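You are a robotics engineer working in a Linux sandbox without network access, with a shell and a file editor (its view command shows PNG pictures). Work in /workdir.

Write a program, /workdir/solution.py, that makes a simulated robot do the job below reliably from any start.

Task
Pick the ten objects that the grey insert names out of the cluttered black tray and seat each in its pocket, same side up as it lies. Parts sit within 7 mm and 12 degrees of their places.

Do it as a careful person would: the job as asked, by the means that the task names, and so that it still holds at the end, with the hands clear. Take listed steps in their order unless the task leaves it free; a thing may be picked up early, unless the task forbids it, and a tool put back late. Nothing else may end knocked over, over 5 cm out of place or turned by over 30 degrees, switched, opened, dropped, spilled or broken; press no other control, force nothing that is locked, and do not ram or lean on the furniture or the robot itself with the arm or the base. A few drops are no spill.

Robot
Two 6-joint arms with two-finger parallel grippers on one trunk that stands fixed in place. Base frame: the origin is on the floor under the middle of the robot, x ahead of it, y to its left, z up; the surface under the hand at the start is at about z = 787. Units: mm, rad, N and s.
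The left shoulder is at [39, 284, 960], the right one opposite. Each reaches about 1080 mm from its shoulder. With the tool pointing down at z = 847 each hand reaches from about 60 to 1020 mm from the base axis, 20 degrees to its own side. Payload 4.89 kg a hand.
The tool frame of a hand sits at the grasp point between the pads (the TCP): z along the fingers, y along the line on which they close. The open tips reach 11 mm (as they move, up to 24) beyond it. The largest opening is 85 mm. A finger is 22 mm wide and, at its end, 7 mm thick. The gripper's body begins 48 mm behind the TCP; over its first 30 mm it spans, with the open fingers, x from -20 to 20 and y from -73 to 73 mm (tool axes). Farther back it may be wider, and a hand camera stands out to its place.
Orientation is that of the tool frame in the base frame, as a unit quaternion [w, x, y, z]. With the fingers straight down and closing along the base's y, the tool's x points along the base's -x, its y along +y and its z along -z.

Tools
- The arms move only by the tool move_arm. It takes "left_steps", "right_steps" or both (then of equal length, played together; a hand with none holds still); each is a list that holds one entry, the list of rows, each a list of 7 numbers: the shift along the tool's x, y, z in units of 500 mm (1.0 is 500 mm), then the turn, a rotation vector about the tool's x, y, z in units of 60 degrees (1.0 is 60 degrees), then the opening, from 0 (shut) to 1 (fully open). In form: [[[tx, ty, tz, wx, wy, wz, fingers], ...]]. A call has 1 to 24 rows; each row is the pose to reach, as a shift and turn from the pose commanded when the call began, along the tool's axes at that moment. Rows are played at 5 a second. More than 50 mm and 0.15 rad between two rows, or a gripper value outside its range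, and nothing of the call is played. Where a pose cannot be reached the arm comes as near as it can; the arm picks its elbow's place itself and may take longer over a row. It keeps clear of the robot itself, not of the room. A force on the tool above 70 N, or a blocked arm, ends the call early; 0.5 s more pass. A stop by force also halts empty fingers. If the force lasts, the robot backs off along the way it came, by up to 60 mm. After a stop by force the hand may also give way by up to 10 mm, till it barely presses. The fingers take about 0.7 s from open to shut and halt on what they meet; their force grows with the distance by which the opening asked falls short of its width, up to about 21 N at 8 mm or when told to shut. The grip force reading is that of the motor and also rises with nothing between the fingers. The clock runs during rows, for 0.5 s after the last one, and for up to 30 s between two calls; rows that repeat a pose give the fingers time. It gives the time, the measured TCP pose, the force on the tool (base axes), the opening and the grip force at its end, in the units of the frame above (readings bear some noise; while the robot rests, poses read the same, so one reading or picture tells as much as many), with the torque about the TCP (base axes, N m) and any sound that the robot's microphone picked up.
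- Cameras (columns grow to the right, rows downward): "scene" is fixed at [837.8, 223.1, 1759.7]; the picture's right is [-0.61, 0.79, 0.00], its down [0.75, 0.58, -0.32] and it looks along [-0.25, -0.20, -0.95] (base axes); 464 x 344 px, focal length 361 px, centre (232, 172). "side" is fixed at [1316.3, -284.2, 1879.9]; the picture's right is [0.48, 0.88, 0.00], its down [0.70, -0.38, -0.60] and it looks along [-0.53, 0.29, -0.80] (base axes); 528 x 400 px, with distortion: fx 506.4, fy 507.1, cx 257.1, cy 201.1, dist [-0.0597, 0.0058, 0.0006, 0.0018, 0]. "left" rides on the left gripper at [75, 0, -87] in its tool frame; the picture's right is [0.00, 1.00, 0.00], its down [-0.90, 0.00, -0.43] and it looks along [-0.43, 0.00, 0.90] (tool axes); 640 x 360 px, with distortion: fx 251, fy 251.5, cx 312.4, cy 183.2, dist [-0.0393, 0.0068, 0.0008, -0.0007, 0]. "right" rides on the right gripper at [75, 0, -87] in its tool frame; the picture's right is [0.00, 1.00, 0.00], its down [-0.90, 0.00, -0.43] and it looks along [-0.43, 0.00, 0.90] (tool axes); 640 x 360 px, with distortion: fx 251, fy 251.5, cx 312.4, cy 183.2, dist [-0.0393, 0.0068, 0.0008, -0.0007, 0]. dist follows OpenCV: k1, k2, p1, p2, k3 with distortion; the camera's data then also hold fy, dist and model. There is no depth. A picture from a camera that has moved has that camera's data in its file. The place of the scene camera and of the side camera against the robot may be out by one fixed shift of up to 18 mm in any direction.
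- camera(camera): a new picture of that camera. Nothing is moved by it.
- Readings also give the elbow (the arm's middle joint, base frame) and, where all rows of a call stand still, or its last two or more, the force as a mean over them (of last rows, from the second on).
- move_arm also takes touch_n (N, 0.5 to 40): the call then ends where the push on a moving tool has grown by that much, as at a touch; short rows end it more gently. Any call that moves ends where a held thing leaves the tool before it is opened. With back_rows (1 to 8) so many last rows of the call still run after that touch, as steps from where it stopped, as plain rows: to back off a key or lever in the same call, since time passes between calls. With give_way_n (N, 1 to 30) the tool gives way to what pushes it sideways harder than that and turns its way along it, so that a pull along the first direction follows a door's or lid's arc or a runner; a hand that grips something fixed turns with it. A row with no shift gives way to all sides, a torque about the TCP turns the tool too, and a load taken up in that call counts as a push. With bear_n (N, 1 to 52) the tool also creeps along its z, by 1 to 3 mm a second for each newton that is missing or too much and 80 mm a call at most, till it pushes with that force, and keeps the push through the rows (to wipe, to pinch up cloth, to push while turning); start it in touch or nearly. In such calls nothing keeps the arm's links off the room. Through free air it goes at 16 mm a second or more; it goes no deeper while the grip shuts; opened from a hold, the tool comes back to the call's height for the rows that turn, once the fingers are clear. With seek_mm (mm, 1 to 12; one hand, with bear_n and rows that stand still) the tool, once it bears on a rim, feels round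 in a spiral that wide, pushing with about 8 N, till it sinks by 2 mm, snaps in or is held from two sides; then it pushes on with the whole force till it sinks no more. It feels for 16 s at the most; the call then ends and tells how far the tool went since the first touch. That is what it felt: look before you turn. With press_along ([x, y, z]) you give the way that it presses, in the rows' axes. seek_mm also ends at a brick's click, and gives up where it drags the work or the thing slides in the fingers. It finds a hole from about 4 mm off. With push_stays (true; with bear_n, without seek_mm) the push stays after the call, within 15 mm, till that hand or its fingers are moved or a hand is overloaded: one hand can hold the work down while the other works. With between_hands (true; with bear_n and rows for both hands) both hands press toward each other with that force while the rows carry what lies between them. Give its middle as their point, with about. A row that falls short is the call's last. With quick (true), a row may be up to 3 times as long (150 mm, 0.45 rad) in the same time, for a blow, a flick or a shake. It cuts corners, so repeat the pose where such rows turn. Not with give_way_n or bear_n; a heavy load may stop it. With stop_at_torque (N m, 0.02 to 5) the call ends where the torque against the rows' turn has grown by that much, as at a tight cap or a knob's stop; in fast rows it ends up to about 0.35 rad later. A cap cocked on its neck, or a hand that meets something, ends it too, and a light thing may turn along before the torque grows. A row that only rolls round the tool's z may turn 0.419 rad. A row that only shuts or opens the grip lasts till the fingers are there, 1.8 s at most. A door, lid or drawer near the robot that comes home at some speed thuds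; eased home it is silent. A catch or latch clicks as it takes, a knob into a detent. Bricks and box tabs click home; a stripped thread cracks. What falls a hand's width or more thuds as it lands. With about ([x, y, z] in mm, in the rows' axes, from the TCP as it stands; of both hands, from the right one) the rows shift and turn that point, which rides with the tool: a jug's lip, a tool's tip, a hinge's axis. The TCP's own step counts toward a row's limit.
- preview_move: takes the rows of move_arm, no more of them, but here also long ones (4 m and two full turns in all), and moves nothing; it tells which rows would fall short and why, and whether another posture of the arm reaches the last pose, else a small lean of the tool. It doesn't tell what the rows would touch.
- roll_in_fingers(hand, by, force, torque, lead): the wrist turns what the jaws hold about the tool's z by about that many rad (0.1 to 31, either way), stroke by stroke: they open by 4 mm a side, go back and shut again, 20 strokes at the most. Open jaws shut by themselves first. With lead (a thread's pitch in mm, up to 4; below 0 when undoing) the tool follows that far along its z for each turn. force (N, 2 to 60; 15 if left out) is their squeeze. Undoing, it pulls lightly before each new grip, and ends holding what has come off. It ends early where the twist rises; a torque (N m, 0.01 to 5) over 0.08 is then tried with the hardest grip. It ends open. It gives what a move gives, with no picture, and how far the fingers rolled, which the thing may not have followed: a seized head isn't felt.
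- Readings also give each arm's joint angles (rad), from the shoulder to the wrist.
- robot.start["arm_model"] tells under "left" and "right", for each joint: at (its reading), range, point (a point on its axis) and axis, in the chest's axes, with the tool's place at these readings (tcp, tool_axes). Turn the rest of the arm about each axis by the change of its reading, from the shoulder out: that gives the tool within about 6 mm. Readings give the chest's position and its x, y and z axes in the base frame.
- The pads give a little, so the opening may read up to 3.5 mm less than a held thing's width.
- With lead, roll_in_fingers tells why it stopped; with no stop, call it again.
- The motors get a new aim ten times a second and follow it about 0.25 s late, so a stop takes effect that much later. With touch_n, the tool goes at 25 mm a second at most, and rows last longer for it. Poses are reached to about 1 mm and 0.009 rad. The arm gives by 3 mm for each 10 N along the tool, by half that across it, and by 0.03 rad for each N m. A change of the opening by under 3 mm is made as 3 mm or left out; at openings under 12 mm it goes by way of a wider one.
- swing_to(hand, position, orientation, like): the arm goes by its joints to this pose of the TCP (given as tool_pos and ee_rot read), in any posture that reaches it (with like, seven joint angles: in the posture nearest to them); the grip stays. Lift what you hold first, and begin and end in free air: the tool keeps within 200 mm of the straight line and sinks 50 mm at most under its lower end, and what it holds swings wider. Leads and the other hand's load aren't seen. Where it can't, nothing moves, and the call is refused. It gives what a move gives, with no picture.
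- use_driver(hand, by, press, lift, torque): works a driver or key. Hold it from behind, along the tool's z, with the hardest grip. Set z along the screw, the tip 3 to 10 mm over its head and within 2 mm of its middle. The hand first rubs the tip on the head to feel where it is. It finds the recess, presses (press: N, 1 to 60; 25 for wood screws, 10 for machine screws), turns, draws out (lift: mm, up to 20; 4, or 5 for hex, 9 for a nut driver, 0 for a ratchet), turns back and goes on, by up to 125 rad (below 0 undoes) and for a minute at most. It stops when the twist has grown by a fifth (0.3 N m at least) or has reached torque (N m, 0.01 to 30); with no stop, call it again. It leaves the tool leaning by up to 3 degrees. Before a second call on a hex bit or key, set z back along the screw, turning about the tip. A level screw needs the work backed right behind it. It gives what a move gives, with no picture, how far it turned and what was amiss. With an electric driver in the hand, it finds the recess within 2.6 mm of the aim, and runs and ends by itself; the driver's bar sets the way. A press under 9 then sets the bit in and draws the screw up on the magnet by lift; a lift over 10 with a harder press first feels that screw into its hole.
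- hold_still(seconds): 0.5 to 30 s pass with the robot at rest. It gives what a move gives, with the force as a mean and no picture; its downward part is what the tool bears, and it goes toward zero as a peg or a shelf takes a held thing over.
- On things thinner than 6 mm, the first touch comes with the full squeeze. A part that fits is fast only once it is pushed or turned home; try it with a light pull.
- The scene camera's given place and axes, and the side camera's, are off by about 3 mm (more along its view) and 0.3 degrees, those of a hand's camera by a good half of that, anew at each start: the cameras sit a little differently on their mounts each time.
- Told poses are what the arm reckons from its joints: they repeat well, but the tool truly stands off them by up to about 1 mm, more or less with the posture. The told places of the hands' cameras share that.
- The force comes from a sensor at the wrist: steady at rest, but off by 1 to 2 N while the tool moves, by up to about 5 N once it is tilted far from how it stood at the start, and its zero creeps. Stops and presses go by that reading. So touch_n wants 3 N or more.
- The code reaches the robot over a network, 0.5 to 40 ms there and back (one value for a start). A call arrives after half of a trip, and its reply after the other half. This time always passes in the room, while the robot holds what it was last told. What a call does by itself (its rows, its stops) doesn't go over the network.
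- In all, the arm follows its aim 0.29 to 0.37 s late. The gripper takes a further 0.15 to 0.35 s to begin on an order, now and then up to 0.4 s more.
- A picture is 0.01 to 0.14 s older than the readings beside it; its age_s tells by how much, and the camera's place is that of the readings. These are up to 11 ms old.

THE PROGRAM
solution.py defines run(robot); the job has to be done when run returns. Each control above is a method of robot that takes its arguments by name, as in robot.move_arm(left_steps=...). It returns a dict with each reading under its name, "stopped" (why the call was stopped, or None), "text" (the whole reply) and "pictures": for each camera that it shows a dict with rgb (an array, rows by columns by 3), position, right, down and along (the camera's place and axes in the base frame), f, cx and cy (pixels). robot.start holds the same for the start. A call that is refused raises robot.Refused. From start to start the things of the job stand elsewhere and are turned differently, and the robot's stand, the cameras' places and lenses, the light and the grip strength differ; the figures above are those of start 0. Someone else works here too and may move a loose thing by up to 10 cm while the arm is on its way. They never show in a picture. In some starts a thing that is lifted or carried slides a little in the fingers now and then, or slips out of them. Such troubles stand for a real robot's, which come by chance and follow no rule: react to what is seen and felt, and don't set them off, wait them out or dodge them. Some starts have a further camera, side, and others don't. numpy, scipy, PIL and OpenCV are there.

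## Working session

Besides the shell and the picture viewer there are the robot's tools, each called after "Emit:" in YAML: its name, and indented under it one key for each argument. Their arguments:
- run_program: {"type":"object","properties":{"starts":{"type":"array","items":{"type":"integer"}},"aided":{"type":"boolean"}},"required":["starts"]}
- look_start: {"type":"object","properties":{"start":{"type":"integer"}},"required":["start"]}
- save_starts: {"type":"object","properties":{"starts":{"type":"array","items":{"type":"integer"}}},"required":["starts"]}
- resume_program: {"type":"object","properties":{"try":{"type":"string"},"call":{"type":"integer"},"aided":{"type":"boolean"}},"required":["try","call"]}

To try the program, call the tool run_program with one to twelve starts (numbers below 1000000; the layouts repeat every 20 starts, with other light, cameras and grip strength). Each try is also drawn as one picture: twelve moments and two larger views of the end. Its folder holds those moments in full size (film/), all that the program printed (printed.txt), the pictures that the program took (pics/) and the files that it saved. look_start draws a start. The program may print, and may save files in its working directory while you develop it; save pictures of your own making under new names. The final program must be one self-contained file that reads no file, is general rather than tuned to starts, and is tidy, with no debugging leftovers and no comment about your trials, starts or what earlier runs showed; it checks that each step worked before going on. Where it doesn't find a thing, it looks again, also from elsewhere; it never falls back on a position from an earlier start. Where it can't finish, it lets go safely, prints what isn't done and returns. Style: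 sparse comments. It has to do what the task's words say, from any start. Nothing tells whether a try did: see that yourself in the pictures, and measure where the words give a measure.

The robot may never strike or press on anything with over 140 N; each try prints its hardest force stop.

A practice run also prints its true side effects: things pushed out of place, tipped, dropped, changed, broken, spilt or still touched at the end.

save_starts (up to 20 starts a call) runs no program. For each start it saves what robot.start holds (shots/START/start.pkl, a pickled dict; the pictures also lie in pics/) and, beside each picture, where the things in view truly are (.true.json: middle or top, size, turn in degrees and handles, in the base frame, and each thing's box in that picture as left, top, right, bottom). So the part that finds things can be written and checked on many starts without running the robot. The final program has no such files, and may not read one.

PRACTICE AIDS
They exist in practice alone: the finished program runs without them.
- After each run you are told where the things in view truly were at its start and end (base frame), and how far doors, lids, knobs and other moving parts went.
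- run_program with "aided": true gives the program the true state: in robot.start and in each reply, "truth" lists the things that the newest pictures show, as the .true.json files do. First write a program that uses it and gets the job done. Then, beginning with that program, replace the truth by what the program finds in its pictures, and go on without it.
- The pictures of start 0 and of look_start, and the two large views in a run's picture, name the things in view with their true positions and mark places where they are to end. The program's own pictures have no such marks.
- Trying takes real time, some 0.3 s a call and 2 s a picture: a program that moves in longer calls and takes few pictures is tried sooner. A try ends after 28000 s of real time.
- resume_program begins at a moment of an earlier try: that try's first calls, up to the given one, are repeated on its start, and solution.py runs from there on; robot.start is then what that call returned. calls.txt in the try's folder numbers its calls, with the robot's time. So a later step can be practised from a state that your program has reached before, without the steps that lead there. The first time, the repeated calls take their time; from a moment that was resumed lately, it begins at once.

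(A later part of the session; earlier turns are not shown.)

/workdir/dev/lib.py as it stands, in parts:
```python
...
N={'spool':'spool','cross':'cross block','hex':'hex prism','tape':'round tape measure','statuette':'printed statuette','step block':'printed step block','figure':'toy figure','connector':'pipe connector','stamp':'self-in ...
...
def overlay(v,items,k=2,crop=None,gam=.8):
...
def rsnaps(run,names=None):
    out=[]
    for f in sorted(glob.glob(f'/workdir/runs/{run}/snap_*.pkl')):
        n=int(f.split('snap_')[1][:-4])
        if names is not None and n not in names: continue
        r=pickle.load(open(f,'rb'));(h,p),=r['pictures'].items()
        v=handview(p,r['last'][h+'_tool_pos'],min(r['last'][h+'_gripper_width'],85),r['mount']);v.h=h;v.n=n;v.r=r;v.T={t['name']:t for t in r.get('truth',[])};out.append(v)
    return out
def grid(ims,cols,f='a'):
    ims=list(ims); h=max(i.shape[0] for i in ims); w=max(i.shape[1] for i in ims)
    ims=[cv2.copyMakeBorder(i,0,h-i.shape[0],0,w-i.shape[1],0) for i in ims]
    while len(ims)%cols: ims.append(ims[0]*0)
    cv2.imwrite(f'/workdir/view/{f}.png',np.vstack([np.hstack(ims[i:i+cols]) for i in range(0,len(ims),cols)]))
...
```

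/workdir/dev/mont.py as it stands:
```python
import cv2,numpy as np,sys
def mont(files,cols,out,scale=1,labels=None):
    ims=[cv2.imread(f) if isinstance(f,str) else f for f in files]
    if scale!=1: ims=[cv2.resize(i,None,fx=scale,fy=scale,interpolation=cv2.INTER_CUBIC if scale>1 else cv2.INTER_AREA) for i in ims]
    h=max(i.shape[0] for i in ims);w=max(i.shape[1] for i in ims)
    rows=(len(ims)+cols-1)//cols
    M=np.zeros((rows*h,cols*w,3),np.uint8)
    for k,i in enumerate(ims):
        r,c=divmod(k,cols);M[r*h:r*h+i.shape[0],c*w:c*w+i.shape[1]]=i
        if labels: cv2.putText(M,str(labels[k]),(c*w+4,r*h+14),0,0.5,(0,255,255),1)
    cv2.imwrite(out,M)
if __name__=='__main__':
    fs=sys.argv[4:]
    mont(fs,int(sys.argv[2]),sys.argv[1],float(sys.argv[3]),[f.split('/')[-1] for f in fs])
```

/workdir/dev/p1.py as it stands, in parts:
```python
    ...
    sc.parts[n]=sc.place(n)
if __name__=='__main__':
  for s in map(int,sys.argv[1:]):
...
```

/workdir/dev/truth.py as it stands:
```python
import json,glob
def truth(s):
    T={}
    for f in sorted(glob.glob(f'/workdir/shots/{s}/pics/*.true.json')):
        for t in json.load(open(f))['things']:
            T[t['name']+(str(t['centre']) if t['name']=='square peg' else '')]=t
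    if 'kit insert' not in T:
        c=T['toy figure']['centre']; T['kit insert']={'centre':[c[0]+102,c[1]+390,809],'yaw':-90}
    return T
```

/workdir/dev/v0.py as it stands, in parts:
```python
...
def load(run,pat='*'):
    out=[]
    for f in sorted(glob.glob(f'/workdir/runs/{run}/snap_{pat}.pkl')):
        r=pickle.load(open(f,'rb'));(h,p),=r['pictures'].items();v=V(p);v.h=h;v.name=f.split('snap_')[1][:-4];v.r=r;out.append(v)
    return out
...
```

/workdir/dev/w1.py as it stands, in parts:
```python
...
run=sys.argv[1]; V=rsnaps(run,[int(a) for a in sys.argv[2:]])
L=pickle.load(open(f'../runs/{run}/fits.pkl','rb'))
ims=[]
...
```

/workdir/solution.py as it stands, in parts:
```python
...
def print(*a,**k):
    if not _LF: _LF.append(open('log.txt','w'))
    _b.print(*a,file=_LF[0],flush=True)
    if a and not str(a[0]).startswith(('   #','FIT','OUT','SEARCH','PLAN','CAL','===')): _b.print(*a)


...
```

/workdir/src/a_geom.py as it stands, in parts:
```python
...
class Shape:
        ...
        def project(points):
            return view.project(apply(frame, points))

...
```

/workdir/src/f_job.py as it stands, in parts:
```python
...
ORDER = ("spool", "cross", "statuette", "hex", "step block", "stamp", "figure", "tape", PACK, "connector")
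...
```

Emit:
run_program:
  starts: [120,121,123,124,129,130,131,139]
  aided: true

```text
start 120: the program ran to its end; ended at 248 s after 141 calls; force stops 0; side effects: none; picture: runs/016_start120/film.png
truly, at the start (base frame, mm): toy figure middle [688.0, -70.0, 824.0], turned -93.0 degrees; printed step block middle [667.0, -150.0, 840.0], turned -94.0 degrees; wall hook pack middle [790.0, -156.0, 821.0], turned -119.0 degrees; pipe connector middle [787.0, -225.0, 828.0], turned -90.0 degrees; self-inking stamp middle [661.0, -201.0, 821.0], turned 89.0 degrees; round tape measure middle [738.0, -114.0, 815.0], turned -90.0 degrees; hex prism middle [667.0, 81.0, 820.0], turned 0.0 degrees; spool middle [667.0, 18.0, 821.0], turned -90.0 degrees; cross block middle [626.0, 50.0, 818.0], turned -90.0 degrees; printed statuette middle [853.0, 89.0, 846.0], turned -90.0 degrees; stamp grip middle [675.0, -202.0, 820.0], slid to -0.0 (shut 0.0, open 11.0); square peg middle [530.0, 452.0, 822.0], turned -78.0 degrees; square peg middle [455.0, 456.0, 822.0], turned -84.0 degrees; square peg middle [380.0, 460.0, 822.0], turned -90.0 degrees; picking tray middle [819.0, -64.0, 831.0], turned -90.0 degrees; dish brush middle [801.0, -3.0, 841.0], turned -71.0 degrees
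truly, at the end (base frame, mm): toy figure middle [718.0, 50.0, 844.0], turned 34.0 degrees; printed step block middle [642.0, -9.0, 819.0], turned -86.0 degrees; wall hook pack middle [806.0, -157.0, 826.0], turned -124.0 degrees; pipe connector middle [760.0, -175.0, 830.0], turned -66.0 degrees; self-inking stamp middle [672.0, -168.0, 821.0], turned 89.0 degrees; round tape measure middle [739.0, -115.0, 815.0], turned -90.0 degrees; hex prism middle [661.0, 61.0, 820.0], turned -21.0 degrees; spool middle [940.0, 412.0, 824.0], turned -90.0 degrees; cross block middle [686.0, 88.0, 824.0], turned -78.0 degrees; printed statuette middle [1013.0, 205.0, 832.0], turned -53.0 degrees; picking tray middle [819.0, -64.0, 831.0], turned -90.0 degrees; stamp grip middle [687.0, -168.0, 820.0], slid to -0.0 (shut 0.0, open 11.0); dish brush middle [801.0, -3.0, 841.0], turned -73.0 degrees; felt pad box middle [853.0, -31.0, 817.0], turned -71.0 degrees; magnet pack middle [773.0, -1.0, 809.0], turned -70.0 degrees; screwdriver pack middle [947.0, -142.0, 828.0], turned -99.0 degrees
truly, parts that move: stamp grip slides from 0 (shut) to 11 (open) mm: -0 at the start, -0 to -0 on the way, -0 at the end
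hex: it is not where it seemed to be
hex: lost
tape: the fingers did not get round it
tape: lost
hook pack: it is not where it seemed to be
hook pack: the fingers did not get round the card
hook pack: lost
real 350s calls 141

start 121: the program ran to its end; ended at 366 s after 201 calls; force stops 0; side effects: none; picture: runs/016_start121/film.png
truly, at the start (base frame, mm): toy figure middle [738.0, -120.0, 824.0], turned -93.0 degrees; printed step block middle [717.0, -200.0, 840.0], turned -94.0 degrees; wall hook pack middle [840.0, -206.0, 821.0], turned -119.0 degrees; pipe connector middle [837.0, -275.0, 828.0], turned -90.0 degrees; self-inking stamp middle [711.0, -251.0, 821.0], turned 89.0 degrees; round tape measure middle [788.0, -164.0, 815.0], turned -90.0 degrees; hex prism middle [717.0, 31.0, 820.0], turned 0.0 degrees; spool middle [717.0, -32.0, 821.0], turned -90.0 degrees; cross block middle [676.0, 0.0, 818.0], turned -90.0 degrees; printed statuette middle [903.0, 39.0, 846.0], turned -90.0 degrees; stamp grip middle [725.0, -252.0, 820.0], slid to -0.0 (shut 0.0, open 11.0); square peg middle [580.0, 402.0, 822.0], turned -78.0 degrees; kit insert middle [840.0, 270.0, 809.0], turned -90.0 degrees; square peg middle [505.0, 406.0, 822.0], turned -84.0 degrees; dish brush middle [851.0, -53.0, 841.0], turned -71.0 degrees; magnet pack middle [823.0, -51.0, 809.0], turned -70.0 degrees
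truly, at the end (base frame, mm): toy figure middle [728.0, 199.0, 827.0], turned -90.0 degrees; printed step block middle [730.0, -40.0, 820.0], turned 18.0 degrees; wall hook pack middle [822.0, 80.0, 869.0], turned -81.0 degrees; pipe connector middle [663.0, 288.0, 844.0], turned -88.0 degrees; self-inking stamp middle [852.0, 175.0, 842.0], turned 98.0 degrees; round tape measure middle [790.0, -120.0, 815.0], turned 133.0 degrees; hex prism middle [920.0, 262.0, 823.0], turned -29.0 degrees; spool middle [894.0, 222.0, 837.0], turned -89.0 degrees; cross block middle [886.0, 188.0, 821.0], turned -95.0 degrees; printed statuette middle [989.0, 172.0, 849.0], turned -89.0 degrees; square peg middle [580.0, 402.0, 822.0], turned -78.0 degrees; kit insert middle [840.0, 270.0, 809.0], turned -90.0 degrees; square peg middle [505.0, 406.0, 822.0], turned -84.0 degrees; stamp grip middle [863.0, 176.0, 851.0], slid to -0.0 (shut 0.0, open 11.0); felt sample tile middle [712.0, 559.0, 791.0], turned -84.0 degrees; square peg middle [430.0, 410.0, 822.0], turned -90.0 degrees
truly, parts that move: stamp grip slides from 0 (shut) to 11 (open) mm: -0 at the start, -0 to -0 on the way, -0 at the end
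real 462s calls 201

start 123: the program ran to its end; ended at 290 s after 171 calls; force stops 0; side effects: yellow figure is still touched; picture: runs/016_start123/film.png
truly, at the start (base frame, mm): toy figure middle [588.0, -220.0, 824.0], turned -93.0 degrees; printed step block middle [567.0, -300.0, 840.0], turned -94.0 degrees; wall hook pack middle [690.0, -306.0, 821.0], turned -119.0 degrees; pipe connector middle [687.0, -375.0, 828.0], turned -90.0 degrees; self-inking stamp middle [561.0, -351.0, 821.0], turned 89.0 degrees; round tape measure middle [638.0, -264.0, 815.0], turned -90.0 degrees; hex prism middle [567.0, -69.0, 820.0], turned 0.0 degrees; spool middle [567.0, -132.0, 821.0], turned -90.0 degrees; cross block middle [526.0, -100.0, 818.0], turned -90.0 degrees; printed statuette middle [753.0, -61.0, 846.0], turned -90.0 degrees; kit insert middle [690.0, 170.0, 809.0], turned -90.0 degrees; stamp grip middle [575.0, -352.0, 820.0], slid to -0.0 (shut 0.0, open 11.0); square peg middle [430.0, 302.0, 822.0], turned -78.0 degrees; dish brush middle [701.0, -153.0, 841.0], turned -71.0 degrees; square peg middle [355.0, 306.0, 822.0], turned -84.0 degrees; picking tray middle [719.0, -214.0, 831.0], turned -90.0 degrees
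truly, at the end (base frame, mm): toy figure middle [746.0, -380.0, 881.0], turned -87.0 degrees; printed step block middle [568.0, 133.0, 837.0], turned -89.0 degrees; wall hook pack middle [690.0, -306.0, 821.0], turned -119.0 degrees; pipe connector middle [687.0, -375.0, 828.0], turned -90.0 degrees; self-inking stamp middle [716.0, 60.0, 841.0], turned 90.0 degrees; round tape measure middle [522.0, -83.0, 815.0], turned 9.0 degrees; hex prism middle [704.0, 86.0, 822.0], turned -83.0 degrees; spool middle [763.0, 100.0, 828.0], turned -28.0 degrees; cross block middle [841.0, 180.0, 821.0], turned -90.0 degrees; printed statuette middle [916.0, 88.0, 832.0], turned -50.0 degrees; screwdriver pack middle [847.0, -292.0, 828.0], turned -99.0 degrees; picking tray middle [719.0, -214.0, 831.0], turned -90.0 degrees; felt pad box middle [753.0, -181.0, 817.0], turned -71.0 degrees; printed ramp middle [838.0, -582.0, 815.0], turned -87.0 degrees; dish brush middle [700.0, -153.0, 841.0], turned -71.0 degrees; magnet pack middle [673.0, -151.0, 809.0], turned -70.0 degrees
truly, parts that move: stamp grip slides from 0 (shut) to 11 (open) mm: -0 at the start, -0 to 1.5 on the way, -0 at the end
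hook pack: it is not where it seemed to be
hook pack: lost
connector: the fingers did not get round it
connector: lost
real 424s calls 171

start 124: the program ran to its end; ended at 253 s after 138 calls; force stops 0; side effects: none; picture: runs/016_start124/film.png
truly, at the start (base frame, mm): toy figure middle [738.0, -220.0, 824.0], turned -93.0 degrees; printed step block middle [717.0, -300.0, 840.0], turned -94.0 degrees; wall hook pack middle [840.0, -306.0, 821.0], turned -119.0 degrees; pipe connector middle [837.0, -375.0, 828.0], turned -90.0 degrees; self-inking stamp middle [711.0, -351.0, 821.0], turned 89.0 degrees; round tape measure middle [788.0, -264.0, 815.0], turned -90.0 degrees; hex prism middle [717.0, -69.0, 820.0], turned 0.0 degrees; spool middle [717.0, -132.0, 821.0], turned -90.0 degrees; cross block middle [676.0, -100.0, 818.0], turned -90.0 degrees; printed statuette middle [903.0, -61.0, 846.0], turned -90.0 degrees; square peg middle [580.0, 302.0, 822.0], turned -78.0 degrees; square peg middle [505.0, 306.0, 822.0], turned -84.0 degrees; stamp grip middle [725.0, -352.0, 820.0], slid to -0.0 (shut 0.0, open 11.0); square peg middle [430.0, 310.0, 822.0], turned -90.0 degrees; kit insert middle [840.0, 170.0, 809.0], turned -90.0 degrees; magnet pack middle [823.0, -151.0, 809.0], turned -70.0 degrees
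truly, at the end (base frame, mm): toy figure middle [727.0, 97.0, 827.0], turned -90.0 degrees; printed step block middle [715.0, -289.0, 837.0], turned -107.0 degrees; wall hook pack middle [842.0, -302.0, 821.0], turned -115.0 degrees; pipe connector middle [489.0, 6.0, 804.0], turned -59.0 degrees; self-inking stamp middle [711.0, -353.0, 821.0], turned 86.0 degrees; round tape measure middle [789.0, -261.0, 815.0], turned -94.0 degrees; hex prism middle [777.0, -49.0, 819.0], turned 101.0 degrees; spool middle [932.0, 175.0, 837.0], turned -99.0 degrees; cross block middle [991.0, 180.0, 821.0], turned -90.0 degrees; printed statuette middle [989.0, 71.0, 849.0], turned -90.0 degrees; square peg middle [505.0, 306.0, 822.0], turned -84.0 degrees; square peg middle [580.0, 302.0, 822.0], turned -78.0 degrees; square peg middle [430.0, 310.0, 822.0], turned -90.0 degrees; trial card middle [500.0, 600.0, 788.0], turned -93.0 degrees; kit insert middle [840.0, 170.0, 809.0], turned -90.0 degrees; trial card middle [600.0, 600.0, 788.0], turned -86.0 degrees
truly, parts that move: stamp grip slides from 0 (shut) to 11 (open) mm: -0 at the start, -0 to -0 on the way, -0 at the end
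stamp: the fingers did not get round it
stamp: lost
figure: it is not where it seemed to be
tape: the fingers did not get round it
tape: lost
hook pack: the fingers did not get round the card
hook pack: lost
real 336s calls 138

start 129: the program ran to its end; ended at 265 s after 136 calls; force stops 0; side effects: none; picture: runs/016_start129/film.png
truly, at the start (base frame, mm): toy figure middle [688.0, -120.0, 824.0], turned -93.0 degrees; printed step block middle [667.0, -200.0, 840.0], turned -94.0 degrees; wall hook pack middle [790.0, -206.0, 821.0], turned -119.0 degrees; pipe connector middle [787.0, -275.0, 828.0], turned -90.0 degrees; self-inking stamp middle [661.0, -251.0, 821.0], turned 89.0 degrees; round tape measure middle [738.0, -164.0, 815.0], turned -90.0 degrees; hex prism middle [667.0, 31.0, 820.0], turned 0.0 degrees; spool middle [667.0, -32.0, 821.0], turned -90.0 degrees; cross block middle [626.0, 0.0, 818.0], turned -90.0 degrees; printed statuette middle [853.0, 39.0, 846.0], turned -90.0 degrees; stamp grip middle [675.0, -252.0, 820.0], slid to -0.0 (shut 0.0, open 11.0); square peg middle [530.0, 402.0, 822.0], turned -78.0 degrees; square peg middle [455.0, 406.0, 822.0], turned -84.0 degrees; square peg middle [380.0, 410.0, 822.0], turned -90.0 degrees; kit insert middle [790.0, 270.0, 809.0], turned -90.0 degrees; dish brush middle [801.0, -53.0, 841.0], turned -71.0 degrees
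truly, at the end (base frame, mm): toy figure middle [687.0, -114.0, 824.0], turned -92.0 degrees; printed step block middle [659.0, 311.0, 843.0], turned -89.0 degrees; wall hook pack middle [815.0, -215.0, 821.0], turned -145.0 degrees; pipe connector middle [679.0, -216.0, 828.0], turned -100.0 degrees; self-inking stamp middle [702.0, -154.0, 851.0], turned 82.0 degrees; round tape measure middle [737.0, -163.0, 815.0], turned -92.0 degrees; hex prism middle [804.0, 174.0, 823.0], turned 5.0 degrees; spool middle [940.0, 362.0, 824.0], turned -90.0 degrees; cross block middle [939.0, 280.0, 821.0], turned -90.0 degrees; printed statuette middle [940.0, 172.0, 849.0], turned -90.0 degrees; stamp grip middle [716.0, -155.0, 850.0], slid to -0.0 (shut 0.0, open 11.0); picking tray middle [819.0, -114.0, 831.0], turned -90.0 degrees; dish brush middle [801.0, -53.0, 841.0], turned -69.0 degrees; magnet pack middle [773.0, -51.0, 809.0], turned -70.0 degrees; felt pad box middle [853.0, -81.0, 817.0], turned -71.0 degrees; screwdriver pack middle [947.0, -192.0, 828.0], turned -99.0 degrees
truly, parts that move: stamp grip slides from 0 (shut) to 11 (open) mm: -0 at the start, -0 to -0 on the way, -0 at the end
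figure: the fingers did not get round it
figure: lost
tape: it is not where it seemed to be
tape: lost
hook pack: it is not where it seemed to be
hook pack: the fingers did not get round the card
hook pack: lost
real 362s calls 136

start 130: the program ran to its end; ended at 313 s after 162 calls; force stops 0; side effects: none; picture: runs/016_start130/film.png
truly, at the start (base frame, mm): toy figure middle [638.0, -219.0, 824.0], turned -93.0 degrees; printed step block middle [617.0, -300.0, 840.0], turned -94.0 degrees; wall hook pack middle [740.0, -306.0, 821.0], turned -119.0 degrees; pipe connector middle [737.0, -375.0, 828.0], turned -90.0 degrees; self-inking stamp middle [611.0, -351.0, 821.0], turned 89.0 degrees; round tape measure middle [688.0, -264.0, 815.0], turned -90.0 degrees; hex prism middle [617.0, -69.0, 820.0], turned 0.0 degrees; spool middle [617.0, -132.0, 821.0], turned -90.0 degrees; cross block middle [576.0, -100.0, 818.0], turned -90.0 degrees; printed statuette middle [803.0, -61.0, 846.0], turned -90.0 degrees; stamp grip middle [626.0, -351.0, 820.0], slid to -0.0 (shut 0.0, open 11.0); kit insert middle [740.0, 170.0, 809.0], turned -90.0 degrees; square peg middle [480.0, 302.0, 822.0], turned -78.0 degrees; dish brush middle [751.0, -153.0, 841.0], turned -71.0 degrees; square peg middle [405.0, 306.0, 822.0], turned -84.0 degrees; picking tray middle [770.0, -214.0, 831.0], turned -90.0 degrees
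truly, at the end (base frame, mm): toy figure middle [510.0, -555.0, 808.0], turned 144.0 degrees; printed step block middle [609.0, 211.0, 843.0], turned -89.0 degrees; wall hook pack middle [730.0, -53.0, 832.0], turned -102.0 degrees; pipe connector middle [490.0, -284.0, 841.0], turned 80.0 degrees; self-inking stamp middle [770.0, 71.0, 824.0], turned 90.0 degrees; round tape measure middle [748.0, 167.0, 828.0], turned -90.0 degrees; hex prism middle [612.0, -155.0, 819.0], turned -31.0 degrees; spool middle [848.0, 200.0, 837.0], turned -99.0 degrees; cross block middle [891.0, 180.0, 821.0], turned -90.0 degrees; printed statuette middle [815.0, -69.0, 846.0], turned -108.0 degrees; dish brush middle [717.0, -168.0, 833.0], turned -66.0 degrees; magnet pack middle [723.0, -151.0, 809.0], turned -70.0 degrees; picking tray middle [769.0, -214.0, 831.0], turned -90.0 degrees; felt pad box middle [802.0, -180.0, 817.0], turned -72.0 degrees; trial card middle [400.0, 600.0, 788.0], turned -93.0 degrees; trial card middle [500.0, 600.0, 788.0], turned -86.0 degrees
truly, parts that move: stamp grip slides from 0 (shut) to 11 (open) mm: -0 at the start, -0 to -0 on the way, -0 at the end
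figure: lost
real 434s calls 162

start 131: the program ran to its end; ended at 293 s after 167 calls; force stops 0; side effects: none; picture: runs/016_start131/film.png
truly, at the start (base frame, mm): toy figure middle [738.0, -70.0, 824.0], turned -93.0 degrees; printed step block middle [717.0, -150.0, 840.0], turned -94.0 degrees; wall hook pack middle [840.0, -156.0, 821.0], turned -119.0 degrees; pipe connector middle [837.0, -225.0, 828.0], turned -90.0 degrees; self-inking stamp middle [711.0, -201.0, 821.0], turned 89.0 degrees; round tape measure middle [788.0, -114.0, 815.0], turned -90.0 degrees; hex prism middle [717.0, 81.0, 820.0], turned 0.0 degrees; spool middle [717.0, 18.0, 821.0], turned -90.0 degrees; cross block middle [676.0, 50.0, 818.0], turned -90.0 degrees; printed statuette middle [903.0, 89.0, 846.0], turned -90.0 degrees; stamp grip middle [725.0, -202.0, 820.0], slid to -0.0 (shut 0.0, open 11.0); square peg middle [580.0, 452.0, 822.0], turned -78.0 degrees; square peg middle [505.0, 456.0, 822.0], turned -84.0 degrees; square peg middle [430.0, 460.0, 822.0], turned -90.0 degrees; kit insert middle [840.0, 320.0, 809.0], turned -90.0 degrees; dish brush middle [851.0, -3.0, 841.0], turned -71.0 degrees
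truly, at the end (base frame, mm): toy figure middle [723.0, -56.0, 824.0], turned -90.0 degrees; printed step block middle [706.0, 72.0, 824.0], turned 132.0 degrees; wall hook pack middle [770.0, -111.0, 825.0], turned -104.0 degrees; pipe connector middle [567.0, 190.0, 804.0], turned -23.0 degrees; self-inking stamp middle [707.0, -160.0, 821.0], turned 87.0 degrees; round tape measure middle [848.0, 313.0, 818.0], turned 5.0 degrees; hex prism middle [751.0, 51.0, 819.0], turned 8.0 degrees; spool middle [858.0, 208.0, 822.0], turned 90.0 degrees; cross block middle [973.0, 315.0, 834.0], turned -95.0 degrees; printed statuette middle [1001.0, 246.0, 842.0], turned 14.0 degrees; square peg middle [580.0, 452.0, 822.0], turned -78.0 degrees; square peg middle [505.0, 456.0, 822.0], turned -84.0 degrees; kit insert middle [840.0, 320.0, 809.0], turned -90.0 degrees; square peg middle [430.0, 460.0, 822.0], turned -90.0 degrees; dish brush middle [834.0, -3.0, 837.0], turned -70.0 degrees; magnet pack middle [824.0, -1.0, 809.0], turned -71.0 degrees
truly, parts that move: stamp grip slides from 0 (shut) to 11 (open) mm: -0 at the start, -0 to -0 on the way, -0 at the end
figure: the fingers did not get round it
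figure: lost
real 382s calls 167

start 139: the program ran to its end; ended at 271 s after 152 calls; force stops 0; side effects: none; picture: runs/016_start139/film.png
truly, at the start (base frame, mm): toy figure middle [638.0, -70.0, 824.0], turned -93.0 degrees; printed step block middle [617.0, -150.0, 840.0], turned -94.0 degrees; wall hook pack middle [740.0, -156.0, 821.0], turned -119.0 degrees; pipe connector middle [737.0, -225.0, 828.0], turned -90.0 degrees; self-inking stamp middle [611.0, -201.0, 821.0], turned 89.0 degrees; round tape measure middle [688.0, -114.0, 815.0], turned -90.0 degrees; hex prism middle [617.0, 81.0, 820.0], turned 0.0 degrees; spool middle [617.0, 18.0, 821.0], turned -90.0 degrees; cross block middle [576.0, 50.0, 818.0], turned -90.0 degrees; printed statuette middle [803.0, 89.0, 846.0], turned -90.0 degrees; kit insert middle [740.0, 320.0, 809.0], turned -90.0 degrees; stamp grip middle [625.0, -202.0, 820.0], slid to -0.0 (shut 0.0, open 11.0); square peg middle [480.0, 452.0, 822.0], turned -78.0 degrees; square peg middle [405.0, 456.0, 822.0], turned -84.0 degrees; empty blister middle [895.0, 128.0, 840.0], turned -90.0 degrees; felt sample tile middle [612.0, 609.0, 791.0], turned -84.0 degrees
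truly, at the end (base frame, mm): toy figure middle [623.0, -59.0, 824.0], turned -87.0 degrees; printed step block middle [604.0, -142.0, 828.0], turned 66.0 degrees; wall hook pack middle [776.0, 407.0, 824.0], turned -90.0 degrees; pipe connector middle [426.0, 208.0, 804.0], turned -62.0 degrees; self-inking stamp middle [613.0, -203.0, 821.0], turned 86.0 degrees; round tape measure middle [644.0, 93.0, 822.0], turned 150.0 degrees; hex prism middle [609.0, 77.0, 820.0], turned 4.0 degrees; spool middle [643.0, 57.0, 821.0], turned -101.0 degrees; cross block middle [890.0, 329.0, 821.0], turned -90.0 degrees; printed statuette middle [804.0, 52.0, 829.0], turned 34.0 degrees; square peg middle [480.0, 452.0, 822.0], turned -78.0 degrees; square peg middle [405.0, 456.0, 822.0], turned -84.0 degrees; square peg middle [330.0, 460.0, 822.0], turned -90.0 degrees; kit insert middle [740.0, 320.0, 809.0], turned -90.0 degrees; dish brush middle [747.0, 4.0, 841.0], turned -78.0 degrees; magnet pack middle [723.0, -1.0, 809.0], turned -70.0 degrees
truly, parts that move: stamp grip slides from 0 (shut) to 11 (open) mm: -0 at the start, -0 to -0 on the way, -0 at the end
hex: the fingers did not get round it
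hex: lost
stamp: the fingers did not get round it
stamp: lost
figure: the fingers did not get round it
figure: lost
real 377s calls 152
```

```bash
cd /workdir/dev; cat > drops.py <<'E'
from lib import *
def drops(pat='016_*'):
    for d in sorted(glob.glob('../runs/'+pat)):
        run=os.path.basename(d)
        for l in pickle.load(open(d+'/fits.pkl','rb')):
            if l[0]=='drop':
                V=rsnaps(run,l[2]); t=[v.T[N[l[1]]] for v in V if N[l[1]] in v.T]
                yield run,l[1],V,l[3],(t[-1] if t else None)
def crop(v,c,items=(),r=75,k=1):
    im=overlay(v,items,k=k); u=np.clip(v.project(np.array(c,float)).astype(int),r,np.array(v.size[::-1])-r)*k
    return im[u[1]-r*k:u[1]+r*k,u[0]-r*k:u[0]+r*k].copy()
if __name__=='__main__':
    D=sorted(drops(),key=lambda d:ORDER.index(d[1])); ims=[]
    for run,n,V,p,t in D:
        if t is None: print(run,n,'unseen'); continue
        im=cv2.resize(crop(V[-1],t['centre'],r=100),(150,150),interpolation=cv2.INTER_AREA); cv2.putText(im,f"{run[-3:]} {n[:5]} {t['tilt']}",(2,12),0,.42,(0,255,255),1); ims.append(im)
    grid(ims,10); print(len(ims))
E
python drops.py
```

```text
47
```

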